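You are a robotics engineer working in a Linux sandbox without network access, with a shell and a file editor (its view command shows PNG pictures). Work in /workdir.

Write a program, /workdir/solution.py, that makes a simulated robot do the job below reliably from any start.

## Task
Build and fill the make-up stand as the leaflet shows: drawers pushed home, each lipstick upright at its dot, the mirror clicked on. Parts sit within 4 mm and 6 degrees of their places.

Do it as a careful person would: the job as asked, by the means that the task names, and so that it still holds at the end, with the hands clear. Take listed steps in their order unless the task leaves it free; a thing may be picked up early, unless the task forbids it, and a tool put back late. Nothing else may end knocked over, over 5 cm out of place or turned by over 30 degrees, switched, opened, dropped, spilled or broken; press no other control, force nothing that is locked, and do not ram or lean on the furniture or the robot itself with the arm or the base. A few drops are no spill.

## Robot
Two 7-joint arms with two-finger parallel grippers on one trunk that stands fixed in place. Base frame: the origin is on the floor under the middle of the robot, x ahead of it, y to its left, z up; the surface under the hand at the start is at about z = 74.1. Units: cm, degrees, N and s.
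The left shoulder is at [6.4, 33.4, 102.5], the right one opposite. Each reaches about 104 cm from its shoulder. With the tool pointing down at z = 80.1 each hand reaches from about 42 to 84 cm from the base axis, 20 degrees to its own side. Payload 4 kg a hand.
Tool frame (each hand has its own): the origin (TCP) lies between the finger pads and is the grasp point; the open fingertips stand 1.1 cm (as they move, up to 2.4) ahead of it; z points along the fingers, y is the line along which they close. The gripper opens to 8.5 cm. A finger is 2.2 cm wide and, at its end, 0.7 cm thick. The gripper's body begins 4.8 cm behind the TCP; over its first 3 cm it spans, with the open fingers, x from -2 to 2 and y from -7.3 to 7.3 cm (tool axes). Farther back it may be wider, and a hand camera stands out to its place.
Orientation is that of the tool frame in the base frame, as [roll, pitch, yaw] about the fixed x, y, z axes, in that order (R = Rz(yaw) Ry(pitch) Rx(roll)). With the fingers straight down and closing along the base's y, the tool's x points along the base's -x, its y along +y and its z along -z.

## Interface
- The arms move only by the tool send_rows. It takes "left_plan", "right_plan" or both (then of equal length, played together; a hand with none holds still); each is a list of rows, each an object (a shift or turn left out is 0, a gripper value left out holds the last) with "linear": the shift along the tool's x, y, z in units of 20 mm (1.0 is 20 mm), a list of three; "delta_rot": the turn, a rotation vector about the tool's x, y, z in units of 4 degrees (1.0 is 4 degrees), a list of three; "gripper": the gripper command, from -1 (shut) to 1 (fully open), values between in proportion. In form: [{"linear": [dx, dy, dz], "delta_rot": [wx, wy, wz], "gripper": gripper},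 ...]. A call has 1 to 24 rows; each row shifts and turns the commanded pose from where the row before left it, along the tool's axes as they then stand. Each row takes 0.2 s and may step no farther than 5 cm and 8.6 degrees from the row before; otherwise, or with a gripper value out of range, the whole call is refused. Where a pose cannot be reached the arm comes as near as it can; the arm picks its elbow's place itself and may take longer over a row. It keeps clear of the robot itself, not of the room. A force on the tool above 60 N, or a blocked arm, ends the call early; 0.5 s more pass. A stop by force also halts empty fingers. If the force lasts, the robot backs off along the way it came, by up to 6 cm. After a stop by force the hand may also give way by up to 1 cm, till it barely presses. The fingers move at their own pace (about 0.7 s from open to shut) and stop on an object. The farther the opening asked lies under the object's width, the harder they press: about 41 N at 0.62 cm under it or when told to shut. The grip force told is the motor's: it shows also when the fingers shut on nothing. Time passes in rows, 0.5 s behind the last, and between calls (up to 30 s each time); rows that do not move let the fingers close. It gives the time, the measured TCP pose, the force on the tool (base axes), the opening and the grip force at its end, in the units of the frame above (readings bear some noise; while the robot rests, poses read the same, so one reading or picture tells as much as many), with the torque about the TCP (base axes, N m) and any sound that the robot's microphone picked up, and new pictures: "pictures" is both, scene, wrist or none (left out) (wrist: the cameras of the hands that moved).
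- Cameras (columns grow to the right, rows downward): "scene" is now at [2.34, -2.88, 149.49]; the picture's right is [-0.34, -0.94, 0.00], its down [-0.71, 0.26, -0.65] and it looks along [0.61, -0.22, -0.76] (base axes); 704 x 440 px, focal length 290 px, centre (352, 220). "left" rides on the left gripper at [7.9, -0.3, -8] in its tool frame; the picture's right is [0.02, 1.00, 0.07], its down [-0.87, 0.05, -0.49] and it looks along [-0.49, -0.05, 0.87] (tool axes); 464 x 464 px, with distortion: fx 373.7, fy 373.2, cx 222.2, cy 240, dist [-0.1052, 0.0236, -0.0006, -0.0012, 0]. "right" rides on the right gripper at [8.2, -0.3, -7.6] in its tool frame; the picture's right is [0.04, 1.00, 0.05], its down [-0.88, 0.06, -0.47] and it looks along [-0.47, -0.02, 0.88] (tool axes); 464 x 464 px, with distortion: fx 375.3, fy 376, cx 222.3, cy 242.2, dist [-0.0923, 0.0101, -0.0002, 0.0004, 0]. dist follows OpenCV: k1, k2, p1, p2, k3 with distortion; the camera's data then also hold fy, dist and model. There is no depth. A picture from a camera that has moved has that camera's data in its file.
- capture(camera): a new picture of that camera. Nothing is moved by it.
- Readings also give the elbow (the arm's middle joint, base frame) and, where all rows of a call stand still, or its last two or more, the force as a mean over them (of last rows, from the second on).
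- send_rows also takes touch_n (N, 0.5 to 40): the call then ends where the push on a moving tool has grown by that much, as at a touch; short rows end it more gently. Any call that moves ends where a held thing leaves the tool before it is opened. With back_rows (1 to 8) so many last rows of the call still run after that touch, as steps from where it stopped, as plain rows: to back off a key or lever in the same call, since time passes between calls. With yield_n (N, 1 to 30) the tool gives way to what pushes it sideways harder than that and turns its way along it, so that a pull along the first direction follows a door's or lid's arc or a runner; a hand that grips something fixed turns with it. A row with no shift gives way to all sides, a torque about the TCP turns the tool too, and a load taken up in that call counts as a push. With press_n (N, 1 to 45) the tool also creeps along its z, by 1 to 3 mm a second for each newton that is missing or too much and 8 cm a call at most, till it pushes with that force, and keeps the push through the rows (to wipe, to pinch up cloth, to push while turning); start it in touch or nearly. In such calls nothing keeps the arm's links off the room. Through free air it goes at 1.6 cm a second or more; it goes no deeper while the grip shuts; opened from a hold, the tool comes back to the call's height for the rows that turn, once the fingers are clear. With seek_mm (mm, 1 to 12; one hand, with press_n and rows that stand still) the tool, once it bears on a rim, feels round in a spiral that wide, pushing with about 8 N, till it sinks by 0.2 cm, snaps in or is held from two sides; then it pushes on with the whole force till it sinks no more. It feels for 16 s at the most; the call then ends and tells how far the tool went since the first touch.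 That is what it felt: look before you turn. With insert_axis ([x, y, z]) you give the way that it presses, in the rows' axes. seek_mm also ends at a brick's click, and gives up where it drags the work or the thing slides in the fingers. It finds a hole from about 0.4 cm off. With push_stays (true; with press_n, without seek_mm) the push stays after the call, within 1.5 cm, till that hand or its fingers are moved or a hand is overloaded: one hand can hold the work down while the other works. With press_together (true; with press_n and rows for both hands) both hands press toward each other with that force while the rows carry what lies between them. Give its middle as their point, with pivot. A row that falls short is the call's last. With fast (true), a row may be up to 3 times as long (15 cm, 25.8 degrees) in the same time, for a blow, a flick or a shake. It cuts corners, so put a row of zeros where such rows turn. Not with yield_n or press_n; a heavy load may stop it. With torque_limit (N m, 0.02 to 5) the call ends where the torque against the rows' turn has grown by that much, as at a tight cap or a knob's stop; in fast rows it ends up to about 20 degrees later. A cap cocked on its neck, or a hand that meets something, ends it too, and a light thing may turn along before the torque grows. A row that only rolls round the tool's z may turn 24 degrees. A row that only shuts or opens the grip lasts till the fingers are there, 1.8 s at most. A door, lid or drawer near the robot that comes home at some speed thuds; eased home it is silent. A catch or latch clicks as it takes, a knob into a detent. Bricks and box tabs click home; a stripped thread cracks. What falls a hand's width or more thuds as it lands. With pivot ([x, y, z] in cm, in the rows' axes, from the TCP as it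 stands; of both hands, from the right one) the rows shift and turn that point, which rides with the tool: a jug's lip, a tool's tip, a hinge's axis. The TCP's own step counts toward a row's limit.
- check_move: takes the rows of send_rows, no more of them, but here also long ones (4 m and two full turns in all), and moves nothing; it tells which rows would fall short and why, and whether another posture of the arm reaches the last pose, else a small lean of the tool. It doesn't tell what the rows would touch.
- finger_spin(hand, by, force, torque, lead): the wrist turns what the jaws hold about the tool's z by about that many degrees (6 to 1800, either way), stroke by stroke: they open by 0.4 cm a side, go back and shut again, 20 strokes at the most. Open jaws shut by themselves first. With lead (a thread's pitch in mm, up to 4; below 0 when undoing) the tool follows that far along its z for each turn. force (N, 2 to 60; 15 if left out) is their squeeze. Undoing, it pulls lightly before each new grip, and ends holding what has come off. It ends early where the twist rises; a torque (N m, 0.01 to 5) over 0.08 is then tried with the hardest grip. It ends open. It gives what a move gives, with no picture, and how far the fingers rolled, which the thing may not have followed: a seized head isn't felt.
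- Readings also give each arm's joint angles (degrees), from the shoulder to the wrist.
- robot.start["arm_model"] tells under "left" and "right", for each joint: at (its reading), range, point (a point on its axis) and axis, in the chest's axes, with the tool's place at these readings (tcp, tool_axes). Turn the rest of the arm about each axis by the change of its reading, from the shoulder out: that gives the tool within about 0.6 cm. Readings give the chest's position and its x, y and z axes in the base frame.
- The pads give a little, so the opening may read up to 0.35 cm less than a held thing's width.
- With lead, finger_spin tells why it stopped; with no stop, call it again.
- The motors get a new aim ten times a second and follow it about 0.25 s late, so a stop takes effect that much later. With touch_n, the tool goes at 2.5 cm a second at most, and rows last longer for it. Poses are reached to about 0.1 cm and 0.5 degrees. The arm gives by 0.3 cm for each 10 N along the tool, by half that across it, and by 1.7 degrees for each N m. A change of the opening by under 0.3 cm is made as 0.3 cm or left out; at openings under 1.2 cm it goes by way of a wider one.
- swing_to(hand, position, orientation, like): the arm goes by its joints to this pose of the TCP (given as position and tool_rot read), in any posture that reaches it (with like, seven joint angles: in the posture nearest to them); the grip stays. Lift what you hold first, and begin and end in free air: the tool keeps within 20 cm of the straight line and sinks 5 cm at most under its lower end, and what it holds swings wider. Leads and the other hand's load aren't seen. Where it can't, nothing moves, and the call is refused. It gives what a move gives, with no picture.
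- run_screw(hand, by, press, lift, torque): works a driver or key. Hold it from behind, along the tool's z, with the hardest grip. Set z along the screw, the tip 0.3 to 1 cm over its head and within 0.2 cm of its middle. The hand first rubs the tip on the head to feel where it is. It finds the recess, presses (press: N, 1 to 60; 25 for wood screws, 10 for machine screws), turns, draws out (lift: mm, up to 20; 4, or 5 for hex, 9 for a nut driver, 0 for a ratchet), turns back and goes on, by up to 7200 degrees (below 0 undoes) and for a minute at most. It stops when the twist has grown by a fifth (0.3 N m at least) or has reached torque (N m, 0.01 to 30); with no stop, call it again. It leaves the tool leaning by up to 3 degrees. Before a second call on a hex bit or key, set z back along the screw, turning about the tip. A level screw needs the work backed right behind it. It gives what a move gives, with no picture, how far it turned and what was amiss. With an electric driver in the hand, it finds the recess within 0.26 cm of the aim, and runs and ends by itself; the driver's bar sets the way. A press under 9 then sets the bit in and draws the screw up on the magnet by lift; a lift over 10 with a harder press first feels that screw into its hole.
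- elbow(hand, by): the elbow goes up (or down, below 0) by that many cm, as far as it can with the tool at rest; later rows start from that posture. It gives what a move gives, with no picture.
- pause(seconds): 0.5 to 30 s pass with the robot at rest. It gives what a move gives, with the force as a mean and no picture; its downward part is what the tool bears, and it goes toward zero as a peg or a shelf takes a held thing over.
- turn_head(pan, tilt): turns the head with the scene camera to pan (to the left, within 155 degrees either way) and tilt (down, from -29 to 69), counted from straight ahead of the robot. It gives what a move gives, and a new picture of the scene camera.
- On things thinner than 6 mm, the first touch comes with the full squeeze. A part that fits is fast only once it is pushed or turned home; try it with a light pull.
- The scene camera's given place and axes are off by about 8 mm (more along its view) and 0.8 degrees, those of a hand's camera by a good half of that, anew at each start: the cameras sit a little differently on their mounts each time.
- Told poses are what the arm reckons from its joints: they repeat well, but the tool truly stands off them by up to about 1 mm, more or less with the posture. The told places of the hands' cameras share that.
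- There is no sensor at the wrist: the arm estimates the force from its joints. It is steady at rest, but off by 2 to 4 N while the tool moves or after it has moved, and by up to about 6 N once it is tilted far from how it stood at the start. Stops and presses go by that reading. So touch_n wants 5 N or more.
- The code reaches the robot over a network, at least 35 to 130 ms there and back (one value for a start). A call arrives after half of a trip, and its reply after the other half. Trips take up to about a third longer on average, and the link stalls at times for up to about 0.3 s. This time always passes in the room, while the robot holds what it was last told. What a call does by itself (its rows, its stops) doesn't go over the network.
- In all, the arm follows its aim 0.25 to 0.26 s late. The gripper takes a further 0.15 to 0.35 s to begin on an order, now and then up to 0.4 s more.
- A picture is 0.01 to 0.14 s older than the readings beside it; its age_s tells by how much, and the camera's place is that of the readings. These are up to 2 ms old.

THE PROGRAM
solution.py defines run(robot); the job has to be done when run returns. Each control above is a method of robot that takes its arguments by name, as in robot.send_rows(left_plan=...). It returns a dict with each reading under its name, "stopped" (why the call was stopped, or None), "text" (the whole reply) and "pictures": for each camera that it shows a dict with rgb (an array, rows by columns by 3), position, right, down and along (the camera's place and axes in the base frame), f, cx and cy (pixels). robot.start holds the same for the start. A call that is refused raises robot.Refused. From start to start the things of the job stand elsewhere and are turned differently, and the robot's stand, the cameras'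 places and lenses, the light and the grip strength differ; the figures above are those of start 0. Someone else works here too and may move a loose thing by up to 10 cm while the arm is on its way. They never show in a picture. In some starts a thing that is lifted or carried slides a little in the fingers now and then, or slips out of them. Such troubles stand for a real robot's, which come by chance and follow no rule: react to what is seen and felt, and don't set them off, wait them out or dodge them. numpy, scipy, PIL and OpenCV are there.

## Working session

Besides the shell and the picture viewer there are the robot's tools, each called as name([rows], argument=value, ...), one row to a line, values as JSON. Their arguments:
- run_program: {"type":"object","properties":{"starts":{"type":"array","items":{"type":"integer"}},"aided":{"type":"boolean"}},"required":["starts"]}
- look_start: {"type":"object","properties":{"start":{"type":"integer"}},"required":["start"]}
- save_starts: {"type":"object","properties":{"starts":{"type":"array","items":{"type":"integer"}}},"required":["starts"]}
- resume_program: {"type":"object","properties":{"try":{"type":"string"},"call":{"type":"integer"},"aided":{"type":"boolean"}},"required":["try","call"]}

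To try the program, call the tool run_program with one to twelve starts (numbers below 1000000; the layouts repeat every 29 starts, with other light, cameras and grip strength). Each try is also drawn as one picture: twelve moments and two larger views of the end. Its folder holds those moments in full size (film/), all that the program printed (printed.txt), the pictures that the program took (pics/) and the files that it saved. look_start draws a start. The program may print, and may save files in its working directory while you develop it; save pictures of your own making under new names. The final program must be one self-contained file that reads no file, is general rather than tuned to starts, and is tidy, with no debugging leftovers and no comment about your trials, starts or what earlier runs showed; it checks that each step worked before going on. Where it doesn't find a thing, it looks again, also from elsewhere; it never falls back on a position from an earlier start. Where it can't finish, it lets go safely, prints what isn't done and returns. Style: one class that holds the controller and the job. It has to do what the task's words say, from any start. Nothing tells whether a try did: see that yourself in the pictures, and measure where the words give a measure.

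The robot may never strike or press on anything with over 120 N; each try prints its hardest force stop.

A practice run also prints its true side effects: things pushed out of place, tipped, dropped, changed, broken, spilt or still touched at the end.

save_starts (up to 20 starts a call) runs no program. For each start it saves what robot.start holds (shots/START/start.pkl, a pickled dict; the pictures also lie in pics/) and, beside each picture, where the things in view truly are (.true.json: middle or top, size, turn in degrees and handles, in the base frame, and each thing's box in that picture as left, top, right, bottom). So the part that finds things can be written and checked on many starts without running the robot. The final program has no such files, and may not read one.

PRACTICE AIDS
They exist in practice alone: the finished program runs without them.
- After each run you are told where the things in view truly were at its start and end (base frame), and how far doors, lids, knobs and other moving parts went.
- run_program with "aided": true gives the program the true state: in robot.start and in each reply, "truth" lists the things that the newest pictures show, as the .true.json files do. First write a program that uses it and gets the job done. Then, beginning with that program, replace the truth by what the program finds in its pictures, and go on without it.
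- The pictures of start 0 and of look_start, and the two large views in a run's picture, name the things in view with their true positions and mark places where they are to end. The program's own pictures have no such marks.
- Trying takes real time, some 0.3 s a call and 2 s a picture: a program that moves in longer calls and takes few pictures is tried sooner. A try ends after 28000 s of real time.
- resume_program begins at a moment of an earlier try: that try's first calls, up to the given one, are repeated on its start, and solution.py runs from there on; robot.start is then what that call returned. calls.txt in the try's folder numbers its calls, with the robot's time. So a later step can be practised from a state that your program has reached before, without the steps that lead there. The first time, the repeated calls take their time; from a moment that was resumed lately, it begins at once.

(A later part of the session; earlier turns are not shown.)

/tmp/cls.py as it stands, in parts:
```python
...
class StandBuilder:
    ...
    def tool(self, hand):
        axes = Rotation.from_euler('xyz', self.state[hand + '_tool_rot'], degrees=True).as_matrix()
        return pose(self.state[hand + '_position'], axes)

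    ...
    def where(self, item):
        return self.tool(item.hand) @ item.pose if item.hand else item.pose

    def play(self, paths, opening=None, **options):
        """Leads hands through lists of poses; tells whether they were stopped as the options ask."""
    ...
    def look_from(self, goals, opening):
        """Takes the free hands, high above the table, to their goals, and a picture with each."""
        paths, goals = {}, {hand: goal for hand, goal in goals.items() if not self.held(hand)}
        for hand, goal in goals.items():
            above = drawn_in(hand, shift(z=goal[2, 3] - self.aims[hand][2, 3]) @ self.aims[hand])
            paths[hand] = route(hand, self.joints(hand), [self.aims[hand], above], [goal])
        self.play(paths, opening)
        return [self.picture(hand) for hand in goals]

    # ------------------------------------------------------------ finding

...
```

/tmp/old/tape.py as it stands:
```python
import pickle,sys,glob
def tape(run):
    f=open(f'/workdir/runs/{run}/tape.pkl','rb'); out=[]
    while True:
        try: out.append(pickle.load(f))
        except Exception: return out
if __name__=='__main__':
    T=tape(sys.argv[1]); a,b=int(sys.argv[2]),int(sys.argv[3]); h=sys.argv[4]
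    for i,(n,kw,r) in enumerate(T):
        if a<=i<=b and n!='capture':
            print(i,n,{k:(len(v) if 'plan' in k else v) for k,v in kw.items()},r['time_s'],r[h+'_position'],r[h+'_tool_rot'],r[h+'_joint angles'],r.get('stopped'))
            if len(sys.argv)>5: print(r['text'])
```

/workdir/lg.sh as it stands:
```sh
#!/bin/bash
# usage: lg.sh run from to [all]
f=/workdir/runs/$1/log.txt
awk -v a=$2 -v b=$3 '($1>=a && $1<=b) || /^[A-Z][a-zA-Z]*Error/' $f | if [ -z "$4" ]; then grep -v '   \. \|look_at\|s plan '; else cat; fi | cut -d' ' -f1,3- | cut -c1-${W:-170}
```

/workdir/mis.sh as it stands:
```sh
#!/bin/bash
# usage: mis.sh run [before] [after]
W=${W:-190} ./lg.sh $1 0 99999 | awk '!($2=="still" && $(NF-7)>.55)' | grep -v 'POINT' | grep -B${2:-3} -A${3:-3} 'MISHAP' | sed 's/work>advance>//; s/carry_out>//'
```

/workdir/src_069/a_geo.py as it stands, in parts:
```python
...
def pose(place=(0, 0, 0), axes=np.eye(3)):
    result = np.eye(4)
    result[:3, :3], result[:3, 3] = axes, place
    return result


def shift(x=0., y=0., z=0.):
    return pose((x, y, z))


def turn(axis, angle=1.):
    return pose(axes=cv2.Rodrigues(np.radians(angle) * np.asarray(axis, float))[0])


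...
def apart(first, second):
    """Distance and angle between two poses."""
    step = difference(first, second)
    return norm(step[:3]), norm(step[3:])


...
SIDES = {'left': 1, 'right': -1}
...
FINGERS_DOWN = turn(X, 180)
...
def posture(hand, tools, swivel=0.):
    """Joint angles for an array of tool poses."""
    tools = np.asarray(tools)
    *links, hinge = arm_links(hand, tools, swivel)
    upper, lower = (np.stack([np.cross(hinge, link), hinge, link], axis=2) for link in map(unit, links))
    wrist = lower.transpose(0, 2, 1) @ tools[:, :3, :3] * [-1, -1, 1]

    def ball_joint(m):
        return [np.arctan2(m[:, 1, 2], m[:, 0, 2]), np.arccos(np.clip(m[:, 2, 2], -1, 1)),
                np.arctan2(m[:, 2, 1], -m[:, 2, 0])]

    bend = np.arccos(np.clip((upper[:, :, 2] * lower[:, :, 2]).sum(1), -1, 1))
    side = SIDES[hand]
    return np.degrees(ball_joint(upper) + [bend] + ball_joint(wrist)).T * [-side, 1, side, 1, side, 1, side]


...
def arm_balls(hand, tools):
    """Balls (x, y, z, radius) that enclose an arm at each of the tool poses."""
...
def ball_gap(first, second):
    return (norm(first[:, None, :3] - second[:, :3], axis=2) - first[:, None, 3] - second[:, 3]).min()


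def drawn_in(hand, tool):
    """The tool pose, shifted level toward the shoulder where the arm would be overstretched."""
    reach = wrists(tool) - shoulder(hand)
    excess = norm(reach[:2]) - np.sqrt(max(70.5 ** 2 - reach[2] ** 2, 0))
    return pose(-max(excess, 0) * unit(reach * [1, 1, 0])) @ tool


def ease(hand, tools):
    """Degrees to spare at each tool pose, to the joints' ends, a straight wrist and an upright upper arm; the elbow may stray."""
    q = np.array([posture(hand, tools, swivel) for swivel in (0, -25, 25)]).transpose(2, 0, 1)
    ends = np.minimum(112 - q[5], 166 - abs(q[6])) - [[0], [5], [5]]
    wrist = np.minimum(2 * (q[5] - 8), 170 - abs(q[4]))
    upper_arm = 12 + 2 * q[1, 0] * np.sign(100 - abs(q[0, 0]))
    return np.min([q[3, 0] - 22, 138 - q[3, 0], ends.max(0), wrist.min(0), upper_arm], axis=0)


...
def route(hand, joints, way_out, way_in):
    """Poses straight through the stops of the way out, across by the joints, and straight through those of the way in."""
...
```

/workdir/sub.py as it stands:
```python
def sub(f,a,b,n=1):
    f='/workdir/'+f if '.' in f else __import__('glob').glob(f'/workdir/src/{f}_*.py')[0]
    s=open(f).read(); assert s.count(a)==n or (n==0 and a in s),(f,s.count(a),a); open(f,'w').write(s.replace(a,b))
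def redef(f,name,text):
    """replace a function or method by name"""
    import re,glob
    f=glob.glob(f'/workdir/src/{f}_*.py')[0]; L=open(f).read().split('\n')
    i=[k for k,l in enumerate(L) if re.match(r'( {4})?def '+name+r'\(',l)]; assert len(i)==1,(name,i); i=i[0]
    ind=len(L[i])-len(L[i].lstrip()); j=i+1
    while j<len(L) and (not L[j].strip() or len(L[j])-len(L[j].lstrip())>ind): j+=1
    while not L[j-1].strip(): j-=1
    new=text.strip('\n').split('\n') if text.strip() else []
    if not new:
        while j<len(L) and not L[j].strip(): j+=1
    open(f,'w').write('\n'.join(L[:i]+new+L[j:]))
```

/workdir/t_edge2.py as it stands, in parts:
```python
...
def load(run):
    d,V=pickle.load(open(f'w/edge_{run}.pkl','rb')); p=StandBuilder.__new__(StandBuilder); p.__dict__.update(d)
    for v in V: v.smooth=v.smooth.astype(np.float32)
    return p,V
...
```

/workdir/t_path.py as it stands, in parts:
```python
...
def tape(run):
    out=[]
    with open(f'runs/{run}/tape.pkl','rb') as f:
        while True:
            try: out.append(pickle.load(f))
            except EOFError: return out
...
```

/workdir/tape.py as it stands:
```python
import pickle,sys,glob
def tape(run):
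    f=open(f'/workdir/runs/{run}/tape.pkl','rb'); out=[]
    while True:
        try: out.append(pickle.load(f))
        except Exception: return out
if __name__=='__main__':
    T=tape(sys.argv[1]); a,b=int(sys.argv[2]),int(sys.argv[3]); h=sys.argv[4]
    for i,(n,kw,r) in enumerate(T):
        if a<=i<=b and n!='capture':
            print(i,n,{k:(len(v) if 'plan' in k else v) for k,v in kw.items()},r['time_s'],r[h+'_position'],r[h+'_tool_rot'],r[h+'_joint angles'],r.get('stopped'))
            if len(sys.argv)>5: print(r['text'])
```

View /workdir/v/a.jpg

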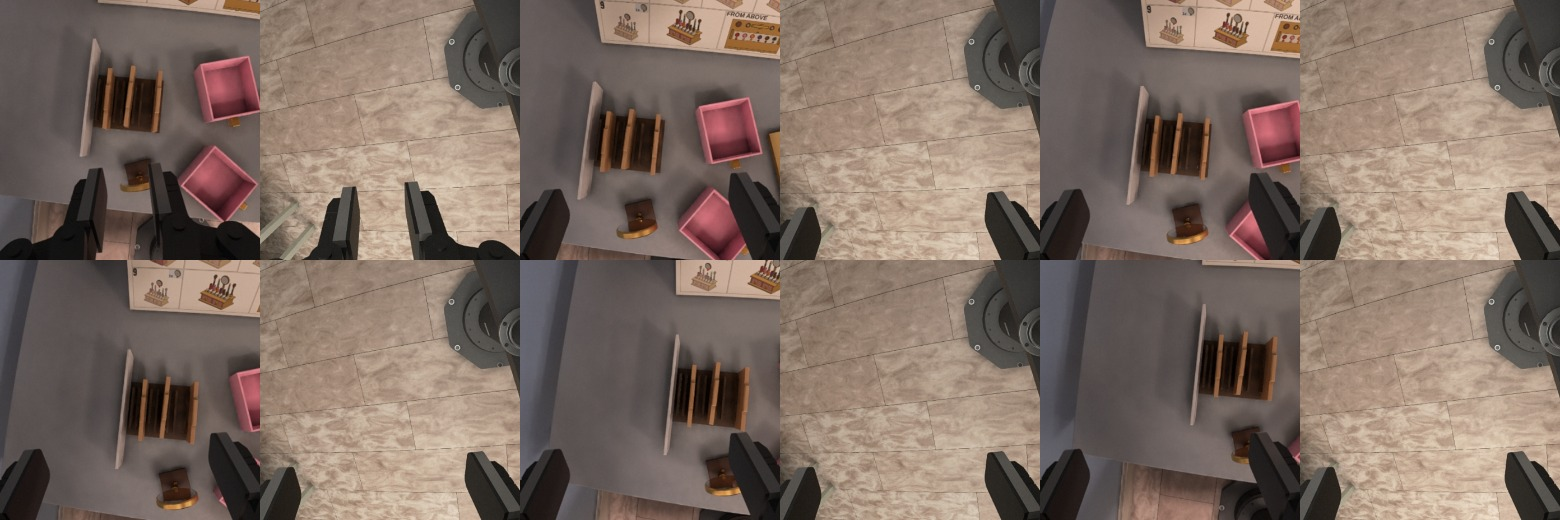

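```bash
cd /workdir && ./lg.sh 073_start184 0 12 all | head -20; python - <<'E'
from dev import *
T=tape('073_start184')
for i in (0,1,2,5):
    n,kw,r=T[i]; print(i,n,r['right_position'],r['right_tool_rot'],r['right_joint angles'],r['right_elbow'],len(kw.get('right_plan',[])), r['text'][:300].split('\n')[0])
import glob,os
for f in sorted(glob.glob('runs/0[567]*_start*/tape.pkl')):
    r=pickle.load(open(f,'rb'))[2]
    for h in SIDES:
        if r[h+'_position'][0]<31: print(f[5:-9],h,r[h+'_position'],r[h+'_joint angles'])
E
grep -n "def run" -A45 src/m_job.py; grep -n "def work" -A22 src/m_job.py
```

```text
2    . l 26 [58.04 16.03 112.02] err [0.04 0.03 0.02] 0.17 F [-1.9 -1.3 -2] open 2.45  
2    . r 56 [-21.17 0.77 112.53] err [-79.17 30.77 0.53] 79.16 F [-0.1 0.6 -1.4] open 2.55  
5    . l 3 [63.58 10.86 112.1] err [-2.42 2.86 0.1] 2.02 F [-2 -1.2 -0.5] open 8.53  
5    . r 33 [-21.2 0.8 111.98] err [-87.2 52.8 -0.02] 81.70 F [-0.3 1.2 0.5] open 8.53  
8    . l 5 [64.56 15.09 111.97] err [-1.44 -12.91 -0.03] 7.73 F [-1.6 -2.2 0.3] open 8.53  
8    . r 28 [-21.21 0.79 111.99] err [-87.21 34.79 -0.01] 81.68 F [-0.4 1.1 0.6] open 8.53  
11    . l 8 [65.65 19.09 112.02] err [-0.35 -24.91 0.02] 15.52 F [-2.9 -2 -0.1] open 8.53  
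11    . r 25 [-21.22 0.79 111.99] err [-87.22 12.79 -0.01] 81.68 F [-0.2 0.9 0] open 8.53  
0 start [31.48, -48.32, 99.15] [-179.9, 0.0, -179.9] [-13.7, 2.0, 18.2, 115.4, -0.6, 62.6, -147.7] [7.49, -34.0, 144.51] 0 time_s: 0.0
1 send_rows [-33.83, -31.3, 113.06] [-163.3, 1.4, 96.4] [-81.5, -27.9, 70.3, 95.1, 31.3, 78.5, -112.4] [2.21, -14.21, 139.89] 24 time_s: 6.4
2 send_rows [-21.17, 0.77, 112.53] [-160.5, -6.4, 67.9] [-118.2, -40.0, 66.2, 94.8, 47.9, 83.9, -103.9] [17.8, -9.09, 135.09] 24 time_s: 9.6
5 send_rows [-21.2, 0.8, 111.98] [-160.6, -6.4, 67.9] [-118.2, -40.3, 66.6, 95.7, 48.2, 83.2, -104.3] [17.81, -9.0, 134.98] 24 time_s: 11.3
320:    def run(self):
321-        checked, mishaps = False, []  # for each mishap, how many parts were in place
322-        while not checked and mishaps.count(len(self.stand)) < ATTEMPTS and len(mishaps) < 5 * ATTEMPTS:
323-            try:
324-                if mishaps and self.stand:
325-                    self.take_stock()
326-                self.work()
327-                checked = True
328-            except self.troubles as trouble:
329-                print(f'Mishap: {trouble}.')
330-                log('MISHAP', trouble, '>'.join(f.name for f in traceback.extract_tb(trouble.__traceback__)[1:])); log_point(self, 'mishap')  #D
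331-                mishaps.append(len(self.stand))
332-                if self.plan:
333-                    self.plan.take.grip.cost += 4
334-                    self.plan.failures += 1
335-        self.withdraw()
336-        undone = [item.name for item in self.open_drawers() + self.open_places()] if self.stand else ['the whole stand']
337-        undone = undone[:1] + [f'{len(undone) - 1} more'] * (len(undone) > 1)  #D
338-        print('The stand is built and filled.' if checked else f'Not done: {", ".join(undone) or "the last check"}.')
302:    def work(self):
303-        """Goes on with the job from wherever it stands."""
304-        if not self.stand:
305-            self.survey()
306-            self.size_grips()
307-            self.stand = [self.base]
308-            self.lay_out_places()
309-        for _ in range(3 * len(self.places)):
310-            if self.open_places() or self.open_drawers():
311-                log_point(self, len(self.stand))  #D
312-                self.advance()
313-        log_point(self, 'end')  #D
314-        self.plan = None
315-        self.inspect_stand([])
316-        log('FINAL', *[w for part in self.stand[1:] for w in (part.name[:4], round(norm(self.misplacement(part)[:3]), 2), round(norm(self.misplacement(part)[3:])))])  #D
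317-        if self.open_places() or self.open_drawers():
318-            raise RuntimeError('a part is not in its place')
319-
320-    def run(self):
321-        checked, mishaps = False, []  # for each mishap, how many parts were in place
322-        while not checked and mishaps.count(len(self.stand)) < ATTEMPTS and len(mishaps) < 5 * ATTEMPTS:
323-            try:
324-                if mishaps and self.stand:
```

```bash
cd /workdir && cat > t_first.py <<'E'
from dev import *
import glob
S=[]
for f in sorted(glob.glob('runs/*_start*/tape.pkl')):
    try: r=pickle.load(open(f,'rb'))[2]
    except Exception: continue
    if r['time_s']==0: S.append((f[5:-9],{k:v for k,v in r.items() if k!='pictures'}))
print(len(S))
for h in SIDES:
    P=np.array([r[h+'_position'] for _,r in S]); print(h,P.min(0),P.max(0),np.array([r[h+'_joint angles'] for _,r in S]).min(0),np.array([r[h+'_joint angles'] for _,r in S]).max(0))
out=[]
for n,r in S:
    paths={}
    for h,y in zip(SIDES,(16,-30)):
        T=pose(r[h+'_position'],Rotation.from_euler('xyz',r[h+'_tool_rot'],degrees=True).as_matrix()); g=shift(58,y,112)@turn(Y,-30)@FINGERS_DOWN
        if n=='073_start184': print(posture(h,[T,shift(z=112-T[2,3])@T]).round())
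        paths[h]=np.array(route(h,np.array(r[h+'_joint angles']),[T,drawn_in(h,shift(z=112-T[2,3])@T)],[g]))
    m=max(map(len,paths.values()))
    gap=min(ball_gap(*[arm_balls(h,[paths[h][min(i,len(paths[h])-1)]]) for h in SIDES]) for i in range(m))
    out.append((m,round(min(ease(h,paths[h]).min() for h in SIDES)),round(gap),n))
print(sorted(out)[-4:]); print(sorted(out,key=lambda o:o[1])[:6]); print(sorted(out,key=lambda o:o[2])[:4])
E
python t_first.py; cat > e39.py <<'E'
from sub import *
sub('a',"""    def ball_joint(m):
        return [np.arctan2(m[:, 1, 2], m[:, 0, 2]), np.arccos(np.clip(m[:, 2, 2], -1, 1)),
                np.arctan2(m[:, 2, 1], -m[:, 2, 0])]
""","""    def ball_joint(m, way):
        return [np.arctan2(way * m[:, 1, 2], way * m[:, 0, 2]), way * np.arccos(np.clip(m[:, 2, 2], -1, 1)),
                np.arctan2(way * m[:, 2, 1], -way * m[:, 2, 0])]
""")
sub('a',"""    side = SIDES[hand]
    return np.degrees(ball_joint(upper) + [bend] + ball_joint(wrist)).T""","""    side, forward = SIDES[hand], np.where(upper[:, 2, 0] > 0, -1, 1)  # an upper arm may lean back without turning round
    return np.degrees(ball_joint(upper, forward) + [bend] + ball_joint(wrist, 1)).T""")
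sub('a',"""    upper_arm = 12 + 2 * q[1, 0] * np.sign(100 - abs(q[0, 0]))
""","")
sub('a',"wrist.min(0), upper_arm], axis=0)","wrist.min(0), 12 + 2 * q[1, 0]], axis=0)")
sub('g',"""        self.play(paths, opening)
        return [self.picture""","""        self.play(paths, opening)
        if any(apart(self.tool(hand), goal)[0] > 10 for hand, goal in goals.items()):
            raise RuntimeError('the hands did not get above the table')
        return [self.picture""")
E
python e39.py; python t_first.py
```

```text
187
left [37.34 -9.51 97.11] [ 57.59  39.47 109.16] [ -49.7  -46.8  -94.7   38.8  -35.6   69.1 -163.4] [139.5  50.1  80.7  94.   46.6  98.5 166.4]
right [ 31.48 -61.03  97.12] [ 59.26  -5.51 109.75] [ -56.4    2.   -91.4   68.4  -36.2   62.6 -153.3] [ 51.   44.2  93.7 115.4  42.5  92.  154.7]
[[ 47.  22.   0.  81.   0.  78. 133.]
 [ 47.  21.   0.  68.   0.  92. 133.]]
[[ -31.    2.   -0.  115.    0.   63. -149.]
 [ 149.    2.  180.   95.    0.   87. -149.]]
[(28, 12, 22, '015_start24'), (28, 12, 22, '021_start24'), (28, 12, 22, '028_start24'), (56, 5, 5, '073_start184')]
[(27, -4, 27, '040_start36'), (26, -4, 27, '053_start118'), (28, -4, 24, '062_start149'), (27, -4, 27, '065_start169'), (27, -3, 30, '038_start35'), (27, -3, 29, '038_start53')]
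[(56, 5, 5, '073_start184'), (25, 14, 15, '045_start57'), (28, 10, 17, '015_start14'), (28, 10, 17, '020_start14')]
187
left [37.34 -9.51 97.11] [ 57.59  39.47 109.16] [ -49.7  -46.8  -94.7   38.8  -35.6   69.1 -163.4] [139.5  50.1  80.7  94.   46.6  98.5 166.4]
right [ 31.48 -61.03  97.12] [ 59.26  -5.51 109.75] [ -56.4    2.   -91.4   68.4  -36.2   62.6 -153.3] [ 51.   44.2  93.7 115.4  42.5  92.  154.7]
[[ 47.  22.   0.  81.   0.  78. 133.]
 [ 47.  21.   0.  68.   0.  92. 133.]]
[[ -31.    2.   -0.  115.    0.   63. -149.]
 [ -31.   -2.   -0.   95.    0.   87. -149.]]
[(28, 11, 23, '058_start143'), (28, 12, 22, '015_start24'), (28, 12, 22, '021_start24'), (28, 12, 22, '028_start24')]
[(27, -4, 27, '040_start36'), (26, -4, 27, '053_start118'), (28, -4, 24, '062_start149'), (27, -4, 27, '065_start169'), (27, -3, 30, '038_start35'), (27, -3, 29, '038_start53')]
[(25, 14, 15, '045_start57'), (28, 10, 17, '015_start14'), (28, 10, 17, '020_start14'), (28, 10, 17, '028_start14')]
```

```bash
cd /workdir && for r in 180 186 195; do echo == $r; ./mis.sh 073_start$r 5 2 | grep -v likeliest | head -44; done
```

```text
== 180
147 measure upright 0.76 [0 -0.15 0.03 0.36 0 0.05] base 0.70 [0 -0.01 -0.01 0.08 0.09 0.07] [0.02 0.05 0.02 0.03 0.18 0.02]
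151 measure upright 0.85 [-0.04 -0.02 0.1 -0.17 0.58 0.11] base 0.73 [0 -0.02 0.01 0.02 0.05 -0.1] [0.06 0.04 0 0.02 0.14 0.05]
151 PLACED upright [0 0.02 0 -0.31 0.4 -0.06]
151 CHOSEN back panel left [2.5 0 5.5] 0 1.27 3.00 left [2.5 0 5.5] 0 2.92 3.00 meet None cost 4.19
170 measure back panel 0.36 [0.01 0.01 0 -0.12 0.06 0.02] [0.01 -0.01 0 0.03 0.04 -0.01] [0 0 0 0.01 0 0.01] [0 0 0 0.01 0.01 0]
170 MISHAP the back panel is not where it was approach
209 measure base 0.78 [-0.03 -0.03 0 -0.06 0.15 -0.18] [-0.03 0 0 -0.02 -0.04 0.15] [0.09 0.02 -0.07 0.02 0.05 0.09] [0.1 0.02 -0.08 0.01 0.05 0.09]
209 still back panel 0.46 355.19 [-0.1 0.97 0.02 1.91 -0.55 1.85]
217 measure back panel 0.40 [0.12 0 0 -0.03 0.01 0.02] [0.01 -0.02 -0.01 0.03 0.02 0]
228 REFOUND back panel [54 72.74 74.23 90 0 9.8]
228 CHOSEN back panel left [-8 0 3.27] 0 24.53 8.50 right [2.5 0 4.4] 10 2.46 3.00 meet [61.91 1.07 89.69 -16.1 6.7 172.8] cost 51.26
234 measure back panel 0.89 [0 0 0 0.02 0 0]
241 MISHAP the fingers did not close on the back panel fetch>grasp
277 measure base 0.78 [0.01 -0.01 -0.01 -0.01 0.06 -0.04] [0 0.01 0.01 0.01 -0.01 0] [0.04 0.03 -0.09 0.02 0.09 0.01] [0 0.01 0.01 0.01 -0.01 0.02]
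277 MISHAP no hand can put the back panel aside plan_step>plan_aside
277 NUDGE back panel left -5.52 [68.83 68.36 76.81 -180 -20 86.5] [-5.99 0.37 0]
324 measure base 0.78 [-0.05 -0.03 -0.04 -0.06 -0.03 -0.07] [-0.01 -0.02 -0.01 0.06 0 0.04] [0.05 0.04 -0.03 -0.03 0.13 0.01] [-0.01 -0.02 -0.02 0.05 0 0.04]
324 still back panel 0.38 262.13 [-0.04 0.02 0.52 0.37 -0.67 -0.45]
332 measure back panel 0.33 [0.13 -0.04 0.03 0.37 -0.03 -0.03] [-0.02 0.01 0.01 -0.01 0.01 -0.03]
338 REFOUND back panel [52.78 67.25 74.7 94.6 0.1 -168.4]
338 MISHAP no hand can put the back panel aside plan_step>plan_aside
338 NUDGE back panel left -6.07 [47.72 63.74 76.61 -180 0 146.6] [3.3 5.01 0]
382 ELBOW right [18 40 48 49 -58 97 35] [0 36 0 48 -27 86 23]
== 186
237 short back panel -0.12
239 measure back panel 0.89 [-0.35 0 0.18 0.09 0.17 0.02] base 0.77 [-0.01 0.07 0.03 0.09 -0.02 -0.07] [-0.09 -0.05 0 -0.02 -0.14 0.02]
242 measure back panel 0.94 [0.21 0 0.22 0.14 0.16 -0.03] base 0.80 [0.01 -0.02 0.06 0 0.03 0.09] [-0.1 -0.01 -0.07 -0.03 -0.14 -0.04]
247 short back panel -0.07
249 measure back panel 0.87 [-0.32 0 0.22 0.11 0.19 0.01] base 0.74 [-0.03 0.03 -0.03 0.04 -0.01 -0.1] [-0.1 -0.03 0 -0.01 -0.16 0.03]
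250 MISHAP the back panel does not go in insert
283 measure base 0.82 [-0.02 0.13 -0.18 -0.12 -0.04 0.07] [0.03 -0.06 -0.02 0.13 -0.01 -0.09] [0.02 -0.06 -0.02 0.13 -0.01 -0.08] [0.03 -0.02 -0.02 -0.01 -0.07 -0.03]
295 measure back panel 0.88 [0.08 0.06 0.05 0.57 -0.08 -0.05] base 0.80 [0.03 -0.06 0.06 -0.1 0.05 -0.02] [-0.09 0.02 0.06 -0.09 0.05 -0.13]
== 195
143 measure upright 0.61 [0.01 -0.05 -0.11 -0.29 -0.12 -0.02] base 0.74 [0.06 0.05 -0.01 -0.01 -0.01 0.02] [0.05 0 0.02 0.01 0.1 0.03]
147 measure upright 0.74 [-0.1 0 0.05 -0.34 1.14 0.05] base 0.79 [-0.02 -0.02 0 -0.01 -0.03 -0.06] [0.07 0.02 0.02 0 0.06 0.06]
147 PLACED upright [-0.03 -0.01 0 0.06 0.5 -0.06]
147 CHOSEN upright left [0 0 5.2] 10 2.74 3.20 left [0 0 5.2] 10 0.34 3.20 meet None cost 3.08
153 measure upright 0.68 [-0.28 -0.19 -0.01 -0.01 -0.19 0.63]
165 MISHAP stopped in row 9 (left hand): the held thing left the tool insert>poise>travel>cross>move>play
206 measure base 0.66 [0.1 0.08 0.05 0.29 0.03 0.1] [0.03 0 0.01 0 0.03 -0.03]
206 measure base 0.70 [-0.04 -0.01 -0.02 -0.12 -0.11 -0.08] [0.02 0.05 0.12 -0.04 -0.07 0.05] [-0.05 -0.04 -0.12 0.17 -0.04 -0.05] [0.01 0.03 0.06 -0.04 0.02 0.03]
--
330 measure back panel 0.84 [0.07 -0.01 -0.01 -0.03 -0.05 0.03] base 0.74 [-0.08 -0.02 0.01 0.04 0.08 -0.07] [0 -0.02 0 0.09 -0.06 0.06]
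333 short back panel 0.03
335 measure back panel 0.86 [0.01 0.01 0.01 0.08 -0.02 0] base 0.68 [0 0.01 0.01 0.03 -0.01 -0.01] [0.01 -0.03 0.01 0.09 -0.04 0.01]
339 measure back panel 0.82 [-0.08 -0.13 0.11 3.79 0.15 -0.31] base 0.75 [0.05 -0.01 0.02 0 0.05 0.06] [0.04 0.01 -0.02 0.11 -0.02 0.01]
339 PLACED back panel [-0.02 0.36 0.01 -3.87 -0.14 -0.28]
339 MISHAP the back panel does not sit right carry_out
380 measure base 0.76 [0 -0.02 -0.03 -0.01 0.02 0.01] [-0.05 0.05 0.1 -0.08 -0.08 -0.01] [-0.01 -0.03 -0.08 0.12 -0.02 0] [0 0.01 0.02 -0.02 -0.03 0]
387 measure powder brush 0.64 [0.03 -0.03 -0.01 0.21 -0.33 0] [0.01 -0.02 0 0.02 0.01 0]
```

```bash
cd /workdir && python build.py && cp -r src src_074 && grep -h FINAL runs/073_*/log.txt | cut -c1-260; ./lg.sh 073_start195 380 460 | grep -v still | head -12
```

```text
2676 lines
872 1486s FINAL upri 0.29 1 upri 0.05 1 upri 0.11 1 back 0.06 1 deck 0.26 0 draw 0.26 1 draw 0.21 1 onyx 0.05 1 rose 0.04 1 coco 0.03 1 ruby 0.09 1 cora 0.10 1 plum 0.04 2 shad 0.07 0 shad 0.08 0 powd 0.02 0 powd 0.01 1 post 0.05 1 mirr 0.07 1
968 1503s FINAL upri 0.05 1 upri 0.03 0 upri 0.05 1 back 0.12 2 deck 0.02 0 draw 0.09 0 draw 0.14 0 onyx 0.05 1 plum 0.04 1 coco 0.05 1 cora 0.02 1 ruby 0.07 1 rose 0.04 1 shad 0.09 1 shad 0.10 1 powd 0.06 0 powd 0.03 0 post 0.06 0 mirr 0.09 1
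783 1299s FINAL upri 0.07 2 upri 0.03 1 upri 0.03 0 back 0.12 1 deck 0.02 0 draw 0.15 1 draw 0.17 0 rose 0.05 1 plum 0.05 1 onyx 0.06 1 coco 0.09 1 ruby 0.03 1 cora 0.05 1 shad 0.08 0 shad 0.16 1 powd 0.09 0 powd 0.03 0 post 0.06 1 mirr 0.19 0
760 1257s FINAL upri 0.09 1 upri 0.16 1 upri 0.06 1 back 0.05 0 deck 0.11 0 draw 0.24 1 draw 0.18 1 plum 0.08 1 rose 0.04 0 onyx 0.05 1 cora 0.10 0 coco 0.03 1 ruby 0.10 1 shad 0.10 1 shad 0.07 0 powd 0.03 0 powd 0.06 0 post 0.04 1 mirr 0.11 1
775 1348s FINAL upri 0.16 2 upri 0.05 0 upri 0.05 1 back 0.09 1 deck 0.05 0 draw 0.08 0 draw 0.13 0 onyx 0.05 0 ruby 0.08 1 cora 0.07 1 plum 0.06 0 coco 0.02 0 rose 0.05 0 shad 0.09 1 shad 0.07 1 powd 0.09 0 powd 0.04 0 post 0.12 1 mirr 0.21 1
836 1421s FINAL upri 0.08 1 upri 0.03 0 upri 0.10 1 back 0.12 1 deck 0.08 0 draw 0.13 1 draw 0.10 1 ruby 0.07 1 coco 0.08 2 cora 0.05 1 rose 0.06 1 onyx 0.07 1 plum 0.02 2 shad 0.14 1 shad 0.13 0 powd 0.09 0 powd 0.04 0 post 0.14 1 mirr 0.21 0
1047 1734s FINAL upri 0.05 1 upri 0.02 0 upri 0.06 0 back 0.06 0 deck 0.09 0 draw 0.11 1 draw 0.10 0 coco 0.10 1 ruby 0.05 0 rose 0.09 0 cora 0.05 0 plum 0.04 1 onyx 0.08 1 shad 0.09 1 powd 0.05 1 shad 0.12 0 powd 0.04 0 post 0.06 2 mirr 0.06 1
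380 measure base 0.76 [0 -0.02 -0.03 -0.01 0.02 0.01] [-0.05 0.05 0.1 -0.08 -0.08 -0.01] [-0.01 -0.03 -0.08 0.12 -0.02 0] [0 0.01 0.02 -0.02 -0.03 0]
387 measure powder brush 0.64 [0.03 -0.03 -0.01 0.21 -0.33 0] [0.01 -0.02 0 0.02 0.01 0]
395 measure post 0.64 [0 0.03 -0.01 0.38 0.14 -1.46] [-0.01 0.01 0 -0.02 -0.01 -0.01]
395 POINT 4
395 CHOSEN back panel left [5 0 4.4] 10 1.28 3.00 left [5 0 4.4] 10 1.25 3.00 meet None cost 2.53
399 measure back panel 0.88 [-0.01 0 -0.01 0.01 0.04 0]
413 measure back panel 0.87 [-0.04 0.01 -0.04 0.01 0.19 -0.03] base 0.71 [0.03 -0.1 -0.01 0.04 -0.07 0.29] [-0.01 0.02 -0.01 0.14 -0.02 -0.18]
416 short back panel 0.02
418 measure back panel 0.92 [-0.01 0 -0.07 0.03 0.15 -0.01] base 0.61 [0.05 0.05 -0.09 -0.05 -0.14 0.02] [-0.01 -0.07 0.06 0.09 -0.07 -0.18]
422 measure back panel 0.92 [0.02 -0.04 0.18 -0.12 -0.06 -0.04] base 0.67 [-0.09 -0.03 0.13 0.05 0.18 -0.01] [-0.01 0.04 -0.02 0.06 -0.05 -0.11]
422 PLACED back panel [-0.01 -0.05 -0.01 -0.18 -0.04 -0.13]
422 POINT 5
```

run_program(starts=[184,187,189,190,191,192,193,196])

```text
start 184: the program ran to its end; ended at 1221 s after 726 calls; force stops 0; side effects: none; picture: runs/074_start184/film.png
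truly, at the start (base frame, cm): make-up stand base middle [56.7, -22.3, 75.5], turned -174.0 degrees; upright panel middle [69.9, 20.1, 78.8], turned 79.0 degrees; upright panel middle [69.9, 15.9, 78.8], turned 77.0 degrees; upright panel middle [68.4, 10.7, 78.8], turned 79.0 degrees; white back panel middle [70.7, 23.9, 78.0], turned 169.0 degrees; pink drawer middle [50.5, -0.4, 77.5], turned -47.0 degrees; pink drawer middle [68.9, -4.3, 77.5], turned -85.0 degrees; top deck middle [77.1, -53.7, 76.6], turned 96.0 degrees; ruby lipstick middle [58.5, -54.7, 78.3], turned -99.0 degrees; rose lipstick middle [61.1, -37.3, 78.3], turned 75.0 degrees; coral lipstick middle [71.7, -34.2, 78.3], turned 169.0 degrees; plum lipstick middle [39.1, -67.9, 78.3], turned -66.0 degrees; cocoa lipstick middle [45.9, -63.7, 78.3], turned -172.0 degrees; onyx lipstick middle [59.5, -45.2, 78.3], turned -160.0 degrees; black powder brush middle [47.7, -36.5, 81.7], turned 42.0 degrees; teal shadow brush middle [42.4, -48.3, 80.9], turned -76.0 degrees
truly, at the end (base frame, cm): make-up stand base middle [56.7, -22.5, 75.5], turned -173.0 degrees; upright panel middle [68.0, -21.3, 79.0], turned 7.0 degrees; upright panel middle [56.7, -22.6, 79.0], turned 8.0 degrees; upright panel middle [45.5, -24.0, 79.0], turned 7.0 degrees; pink drawer middle [51.0, -22.5, 78.8], turned -173.0 degrees; pink drawer middle [62.2, -21.1, 78.8], turned -173.0 degrees; top deck middle [56.8, -23.0, 83.6], turned -173.0 degrees; ruby lipstick middle [65.4, -21.7, 86.5], turned -79.0 degrees; rose lipstick middle [62.0, -22.1, 86.5], turned 81.0 degrees; coral lipstick middle [58.5, -22.5, 86.5], turned 171.0 degrees; plum lipstick middle [55.1, -22.9, 86.5], turned -59.0 degrees; cocoa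 lipstick middle [51.6, -23.3, 86.5], turned -138.0 degrees; onyx lipstick middle [48.2, -23.7, 86.5], turned -139.0 degrees; black powder brush middle [66.9, -26.4, 89.1], turned -10.0 degrees; teal shadow brush middle [62.7, -26.9, 88.3], turned -84.0 degrees; teal shadow brush middle [52.0, -28.2, 88.3], turned -69.0 degrees
The stand is built and filled.
calls 726 real 1351

start 187: the program ran to its end; ended at 1394 s after 827 calls; force stops 0; side effects: none; picture: runs/074_start187/film.png
truly, at the start (base frame, cm): make-up stand base middle [70.0, -14.4, 74.9], turned -31.0 degrees; upright panel middle [78.5, 27.6, 78.2], turned 86.0 degrees; upright panel middle [78.2, 23.6, 78.2], turned 86.0 degrees; upright panel middle [77.9, 19.7, 78.2], turned 86.0 degrees; white back panel middle [78.7, 31.6, 77.8], turned -4.0 degrees; pink drawer middle [70.5, 7.3, 76.9], turned 179.0 degrees; pink drawer middle [87.3, 7.9, 76.9], turned 171.0 degrees; top deck middle [70.4, -54.2, 76.0], turned 2.0 degrees; ruby lipstick middle [64.2, -28.9, 77.8], turned 3.0 degrees; rose lipstick middle [43.9, -44.8, 77.8], turned 18.0 degrees; coral lipstick middle [67.9, -32.3, 77.8], turned 80.0 degrees; plum lipstick middle [62.7, -22.8, 77.8], turned -175.0 degrees; cocoa lipstick middle [57.2, -40.0, 77.8], turned 135.0 degrees; onyx lipstick middle [72.7, -28.7, 77.8], turned -123.0 degrees; black powder brush middle [53.1, -28.0, 81.2], turned 151.0 degrees; teal shadow brush middle [52.7, -32.4, 80.4], turned -104.0 degrees
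truly, at the end (base frame, cm): make-up stand base middle [64.1, -2.3, 74.9], turned -74.0 degrees; upright panel middle [67.6, -13.4, 78.4], turned 107.0 degrees; upright panel middle [60.9, 9.0, 78.4], turned -74.0 degrees; upright panel middle [64.2, -2.2, 78.4], turned 107.0 degrees; white back panel middle [70.7, -0.4, 78.0], turned -74.0 degrees; pink drawer middle [61.8, 3.1, 78.3], turned -74.0 degrees; pink drawer middle [65.1, -8.0, 78.3], turned -74.0 degrees; top deck middle [64.6, -2.1, 83.2], turned -74.0 degrees; ruby lipstick middle [61.8, 6.4, 86.2], turned 36.0 degrees; rose lipstick middle [62.8, 3.0, 86.2], turned 34.0 degrees; coral lipstick middle [63.8, -0.4, 86.2], turned 112.0 degrees; plum lipstick middle [64.8, -3.9, 86.2], turned -125.0 degrees; cocoa lipstick middle [65.8, -7.3, 86.2], turned -132.0 degrees; onyx lipstick middle [66.9, -10.7, 86.2], turned -106.0 degrees; black powder brush middle [66.3, 8.7, 88.9], turned -178.0 degrees; teal shadow brush middle [67.6, 4.6, 88.1], turned 78.0 degrees
Mishap: the mirror does not sit right.
The stand is built and filled.
calls 827 real 1586

start 189: the program ran to its end; ended at 1211 s after 712 calls; force stops 0; side effects: none; picture: runs/074_start189/film.png
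truly, at the start (base frame, cm): make-up stand base middle [64.8, -19.9, 74.3], turned -21.0 degrees; upright panel middle [78.5, 17.1, 77.5], turned 31.0 degrees; upright panel middle [75.3, 15.1, 77.5], turned 31.0 degrees; upright panel middle [72.1, 13.2, 77.5], turned 31.0 degrees; white back panel middle [81.5, 16.7, 77.1], turned 120.0 degrees; pink drawer middle [56.2, -0.9, 76.3], turned -115.0 degrees; pink drawer middle [83.1, -3.1, 76.3], turned -134.0 degrees; top deck middle [72.5, -59.1, 75.4], turned -85.0 degrees; ruby lipstick middle [53.3, -34.2, 77.0], turned 24.0 degrees; rose lipstick middle [52.8, -53.2, 77.0], turned 93.0 degrees; coral lipstick middle [60.6, -55.4, 77.0], turned 49.0 degrees; plum lipstick middle [51.3, -56.3, 77.0], turned -59.0 degrees; cocoa lipstick middle [49.0, -39.3, 77.0], turned -14.0 degrees; onyx lipstick middle [67.4, -40.2, 77.0], turned -20.0 degrees; black powder brush middle [41.1, -40.7, 80.3], turned -59.0 degrees; teal shadow brush middle [37.7, -58.9, 79.6], turned -154.0 degrees
truly, at the end (base frame, cm): make-up stand base middle [61.9, -14.2, 74.3], turned -170.0 degrees; upright panel middle [61.9, -14.3, 77.7], turned 11.0 degrees; upright panel middle [51.1, -16.2, 77.7], turned 11.0 degrees; upright panel middle [72.7, -12.3, 77.7], turned -170.0 degrees; pink drawer middle [56.4, -14.5, 77.6], turned -170.0 degrees; pink drawer middle [67.2, -12.5, 77.6], turned -170.0 degrees; top deck middle [62.0, -14.6, 82.1], turned -170.0 degrees; ruby lipstick middle [70.1, -12.8, 84.9], turned 50.0 degrees; rose lipstick middle [66.9, -13.4, 84.9], turned 58.0 degrees; coral lipstick middle [63.6, -14.0, 84.9], turned 90.0 degrees; plum lipstick middle [60.3, -14.6, 84.9], turned -19.0 degrees; cocoa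 lipstick middle [57.0, -15.2, 84.9], turned 11.0 degrees; onyx lipstick middle [53.7, -15.7, 84.9], turned 6.0 degrees; black powder brush middle [71.9, -17.3, 87.4], turned 116.0 degrees; teal shadow brush middle [57.7, -19.9, 86.7], turned -143.0 degrees; teal shadow brush middle [67.9, -18.0, 86.7], turned 177.0 degrees
The stand is built and filled.
calls 712 real 1343

start 190: the program ran to its end; ended at 1295 s after 779 calls; force stops 0; side effects: none; picture: runs/074_start190/film.png
truly, at the start (base frame, cm): make-up stand base middle [61.3, -10.0, 74.3], turned 24.0 degrees; upright panel middle [56.5, 31.0, 77.6], turned 73.0 degrees; upright panel middle [55.3, 27.4, 77.6], turned 73.0 degrees; upright panel middle [54.2, 23.7, 77.6], turned 73.0 degrees; white back panel middle [57.6, 34.7, 77.2], turned 163.0 degrees; pink drawer middle [45.7, 12.0, 76.3], turned -92.0 degrees; pink drawer middle [66.2, 11.8, 76.3], turned -102.0 degrees; top deck middle [79.6, -43.3, 75.4], turned -168.0 degrees; ruby lipstick middle [63.7, -44.3, 77.1], turned -81.0 degrees; rose lipstick middle [41.8, -21.7, 77.1], turned 178.0 degrees; coral lipstick middle [43.7, -63.6, 77.1], turned 72.0 degrees; plum lipstick middle [49.0, -41.3, 77.1], turned 110.0 degrees; cocoa lipstick middle [58.4, -23.9, 77.1], turned -116.0 degrees; onyx lipstick middle [57.6, -33.7, 77.1], turned 171.0 degrees; black powder brush middle [41.8, -29.0, 80.5], turned -134.0 degrees; teal shadow brush middle [41.6, -33.4, 79.7], turned -7.0 degrees
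truly, at the end (base frame, cm): make-up stand base middle [61.7, -10.0, 74.3], turned 25.0 degrees; upright panel middle [51.4, -14.7, 77.8], turned 25.0 degrees; upright panel middle [61.7, -9.9, 77.8], turned 25.0 degrees; upright panel middle [71.9, -5.1, 77.8], turned 26.0 degrees; white back panel middle [59.1, -4.2, 77.3], turned 25.0 degrees; top deck middle [61.5, -9.5, 82.3], turned 25.0 degrees; ruby lipstick middle [53.8, -13.5, 85.3], turned -42.0 degrees; rose lipstick middle [56.9, -12.1, 85.3], turned 143.0 degrees; coral lipstick middle [60.1, -10.6, 85.3], turned 126.0 degrees; plum lipstick middle [63.3, -9.1, 85.3], turned 151.0 degrees; cocoa lipstick middle [66.4, -7.6, 85.3], turned -151.0 degrees; onyx lipstick middle [69.5, -6.2, 85.3], turned -148.0 degrees; black powder brush middle [50.9, -9.4, 87.9], turned -63.0 degrees; teal shadow brush middle [64.4, -3.1, 87.1], turned -13.0 degrees; teal shadow brush middle [54.7, -7.7, 87.1], turned -178.0 degrees; black powder brush middle [68.3, -1.3, 87.9], turned -15.0 degrees
The stand is built and filled.
calls 779 real 1395

start 191: the program ran to its end; ended at 1199 s after 731 calls; force stops 0; side effects: none; picture: runs/074_start191/film.png
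truly, at the start (base frame, cm): make-up stand base middle [64.3, -4.4, 75.3], turned -26.0 degrees; upright panel middle [77.5, 39.1, 78.5], turned 79.0 degrees; upright panel middle [75.8, 34.3, 78.5], turned 79.0 degrees; upright panel middle [75.1, 30.6, 78.5], turned 79.0 degrees; white back panel middle [77.3, 41.7, 78.1], turned 169.0 degrees; pink drawer middle [65.8, 19.3, 77.2], turned -108.0 degrees; pink drawer middle [80.7, 16.2, 77.2], turned -92.0 degrees; top deck middle [73.7, -38.3, 76.4], turned -87.0 degrees; ruby lipstick middle [63.9, -30.4, 78.0], turned -10.0 degrees; rose lipstick middle [58.1, -23.4, 78.0], turned 120.0 degrees; coral lipstick middle [54.1, -43.4, 78.0], turned -61.0 degrees; plum lipstick middle [54.6, -20.8, 78.0], turned -63.0 degrees; cocoa lipstick middle [71.2, -55.3, 78.0], turned 14.0 degrees; onyx lipstick middle [56.8, -48.1, 78.0], turned -124.0 degrees; black powder brush middle [43.0, -30.1, 81.3], turned -95.0 degrees; teal shadow brush middle [43.8, -34.3, 80.6], turned -109.0 degrees
truly, at the end (base frame, cm): make-up stand base middle [58.8, -4.4, 75.3], turned -84.0 degrees; upright panel middle [60.0, -15.4, 78.7], turned 97.0 degrees; upright panel middle [57.8, 6.6, 78.7], turned -85.0 degrees; upright panel middle [58.9, -4.4, 78.7], turned 96.0 degrees; pink drawer middle [57.6, 1.1, 78.5], turned -84.0 degrees; pink drawer middle [58.7, -9.9, 78.5], turned -84.0 degrees; top deck middle [59.3, -4.3, 83.1], turned -84.0 degrees; ruby lipstick middle [58.2, 4.0, 86.0], turned 26.0 degrees; rose lipstick middle [58.5, 0.7, 86.0], turned -159.0 degrees; coral lipstick middle [58.9, -2.7, 86.0], turned -25.0 degrees; plum lipstick middle [59.2, -6.0, 86.0], turned -56.0 degrees; cocoa lipstick middle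 [59.6, -9.4, 86.0], turned 63.0 degrees; onyx lipstick middle [59.9, -12.7, 86.0], turned -88.0 degrees; black powder brush middle [62.9, 5.4, 88.5], turned -73.0 degrees; teal shadow brush middle [63.3, 1.3, 87.8], turned -74.0 degrees; teal shadow brush middle [64.4, -9.1, 87.8], turned 20.0 degrees
The stand is built and filled.
calls 731 real 1355

start 192: the program ran to its end; ended at 1435 s after 856 calls; force stops 0; side effects: none; picture: runs/074_start192/film.png
truly, at the start (base frame, cm): make-up stand base middle [71.5, 5.4, 74.7], turned 117.0 degrees; upright panel middle [64.3, 42.9, 78.0], turned 77.0 degrees; upright panel middle [63.4, 39.2, 78.0], turned 77.0 degrees; upright panel middle [62.6, 36.9, 78.0], turned 75.0 degrees; white back panel middle [65.2, 46.7, 77.6], turned -13.0 degrees; pink drawer middle [55.6, 23.8, 76.7], turned -103.0 degrees; pink drawer middle [74.8, 28.0, 76.7], turned -97.0 degrees; top deck middle [88.5, -18.2, 75.8], turned -136.0 degrees; ruby lipstick middle [61.4, -11.8, 77.5], turned -66.0 degrees; rose lipstick middle [72.8, -14.6, 77.5], turned 93.0 degrees; coral lipstick middle [78.5, -35.9, 77.5], turned -32.0 degrees; plum lipstick middle [64.7, -22.8, 77.5], turned -172.0 degrees; cocoa lipstick middle [73.4, -34.6, 77.5], turned -154.0 degrees; onyx lipstick middle [73.4, -27.8, 77.5], turned -88.0 degrees; black powder brush middle [58.7, -18.5, 80.9], turned -162.0 degrees; teal shadow brush middle [59.5, -37.8, 80.1], turned 124.0 degrees
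truly, at the end (base frame, cm): make-up stand base middle [59.5, 5.2, 74.7], turned -94.0 degrees; upright panel middle [58.9, -6.3, 78.2], turned -93.0 degrees; upright panel middle [60.3, 16.5, 78.2], turned 86.0 degrees; upright panel middle [59.6, 5.1, 78.2], turned 87.0 degrees; white back panel middle [65.9, 4.7, 77.7], turned -94.0 degrees; pink drawer middle [59.2, 10.9, 78.0], turned -94.0 degrees; pink drawer middle [58.5, -0.5, 78.0], turned -94.0 degrees; top deck middle [60.0, 5.1, 82.8], turned -94.0 degrees; ruby lipstick middle [60.2, 13.8, 85.7], turned -56.0 degrees; rose lipstick middle [60.0, 10.3, 85.7], turned 134.0 degrees; coral lipstick middle [59.8, 6.9, 85.7], turned 25.0 degrees; plum lipstick middle [59.5, 3.4, 85.7], turned -101.0 degrees; cocoa lipstick middle [59.4, -0.1, 85.7], turned -129.0 degrees; onyx lipstick middle [59.1, -3.5, 85.7], turned -52.0 degrees; black powder brush middle [65.2, 14.4, 88.3], turned 78.0 degrees; teal shadow brush middle [64.3, -0.5, 87.5], turned -150.0 degrees
Mishap: stopped in row 5 (left hand): the held thing left the tool.
The stand is built and filled.
calls 856 real 1543

start 193: the program ran to its end; ended at 1361 s after 866 calls; force stops 0; side effects: none; picture: runs/074_start193/film.png
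truly, at the start (base frame, cm): make-up stand base middle [64.2, -19.6, 74.5], turned -103.0 degrees; upright panel middle [72.7, 22.2, 77.7], turned 52.0 degrees; upright panel middle [70.2, 21.0, 77.7], turned 52.0 degrees; upright panel middle [67.9, 18.0, 77.7], turned 52.0 degrees; white back panel middle [75.0, 27.0, 77.3], turned 142.0 degrees; pink drawer middle [56.8, 7.7, 76.4], turned -19.0 degrees; pink drawer middle [74.7, 1.5, 76.4], turned -106.0 degrees; top deck middle [88.0, -40.4, 75.6], turned -159.0 degrees; ruby lipstick middle [50.5, -69.9, 77.3], turned 50.0 degrees; rose lipstick middle [41.2, -55.8, 77.3], turned -19.0 degrees; coral lipstick middle [52.2, -23.1, 77.3], turned 127.0 degrees; plum lipstick middle [61.8, -41.8, 77.3], turned 28.0 degrees; cocoa lipstick middle [67.0, -42.2, 77.3], turned -169.0 degrees; onyx lipstick middle [54.0, -50.4, 77.3], turned -25.0 degrees; black powder brush middle [46.5, -27.4, 80.6], turned 113.0 degrees; teal shadow brush middle [44.6, -31.3, 79.8], turned -27.0 degrees
truly, at the end (base frame, cm): make-up stand base middle [61.2, -17.2, 74.5], turned -176.0 degrees; upright panel middle [50.0, -18.1, 77.9], turned 5.0 degrees; upright panel middle [61.2, -17.2, 77.9], turned 5.0 degrees; upright panel middle [72.4, -16.4, 77.9], turned 4.0 degrees; pink drawer middle [55.5, -16.9, 77.8], turned -176.0 degrees; pink drawer middle [66.7, -16.1, 77.8], turned -176.0 degrees; top deck middle [61.2, -17.6, 82.5], turned -176.0 degrees; ruby lipstick middle [69.7, -16.7, 85.4], turned 100.0 degrees; rose lipstick middle [66.3, -16.9, 85.4], turned 30.0 degrees; coral lipstick middle [62.9, -17.2, 85.4], turned 88.0 degrees; plum lipstick middle [59.5, -17.5, 85.4], turned 49.0 degrees; cocoa lipstick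 middle [56.1, -17.7, 85.4], turned -164.0 degrees; onyx lipstick middle [52.7, -18.0, 85.4], turned 9.0 degrees; black powder brush middle [52.1, -22.9, 87.9], turned 117.0 degrees; teal shadow brush middle [56.2, -22.6, 87.2], turned -52.0 degrees; teal shadow brush middle [66.9, -21.8, 87.2], turned 138.0 degrees
The stand is built and filled.
calls 866 real 1516

start 196: the program ran to its end; ended at 1497 s after 916 calls; force stops 0; side effects: none; picture: runs/074_start196/film.png
truly, at the start (base frame, cm): make-up stand base middle [57.9, -9.9, 74.2], turned -30.0 degrees; upright panel middle [66.7, 33.9, 77.5], turned 81.0 degrees; upright panel middle [66.5, 27.9, 77.5], turned 82.0 degrees; upright panel middle [65.9, 24.0, 77.5], turned 82.0 degrees; white back panel middle [66.6, 36.0, 77.1], turned 172.0 degrees; pink drawer middle [58.8, 8.3, 76.2], turned -88.0 degrees; pink drawer middle [74.0, 7.2, 76.2], turned 170.0 degrees; top deck middle [71.6, -38.0, 75.3], turned 159.0 degrees; ruby lipstick middle [52.2, -41.9, 77.1], turned 173.0 degrees; rose lipstick middle [52.9, -24.6, 77.1], turned -117.0 degrees; coral lipstick middle [54.0, -33.5, 77.1], turned -134.0 degrees; plum lipstick middle [49.9, -50.1, 77.1], turned -165.0 degrees; cocoa lipstick middle [49.9, -27.9, 77.1], turned -44.0 degrees; onyx lipstick middle [70.9, -53.7, 77.1], turned 174.0 degrees; black powder brush middle [42.1, -31.1, 80.5], turned 49.0 degrees; teal shadow brush middle [42.4, -35.5, 79.7], turned -105.0 degrees
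truly, at the end (base frame, cm): make-up stand base middle [55.0, -0.8, 74.2], turned -89.0 degrees; upright panel middle [55.4, -12.6, 77.8], turned -88.0 degrees; upright panel middle [54.8, 10.9, 77.8], turned -89.0 degrees; upright panel middle [55.1, -0.8, 77.8], turned 92.0 degrees; white back panel middle [61.5, -0.7, 77.3], turned 91.0 degrees; pink drawer middle [54.1, 5.0, 77.6], turned -89.0 degrees; pink drawer middle [54.4, -6.7, 77.6], turned -89.0 degrees; top deck middle [55.4, -0.8, 82.5], turned -89.0 degrees; ruby lipstick middle [54.9, 8.2, 85.5], turned -126.0 degrees; rose lipstick middle [55.0, 4.6, 85.5], turned -116.0 degrees; coral lipstick middle [55.1, 1.0, 85.5], turned -100.0 degrees; plum lipstick middle [55.3, -2.6, 85.5], turned 165.0 degrees; cocoa lipstick middle [55.3, -6.2, 85.5], turned -12.0 degrees; onyx lipstick middle [55.3, -9.7, 85.5], turned -139.0 degrees; black powder brush middle [60.4, -10.7, 88.2], turned -54.0 degrees; teal shadow brush middle [60.0, 4.9, 87.4], turned -59.0 degrees
Mishap: the fingers met something on their way to the upright.
Mishap: the fingers did not close on the drawer.
Mishap: the powder brush is not where it was.
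The stand is built and filled.
calls 916 real 1551
```

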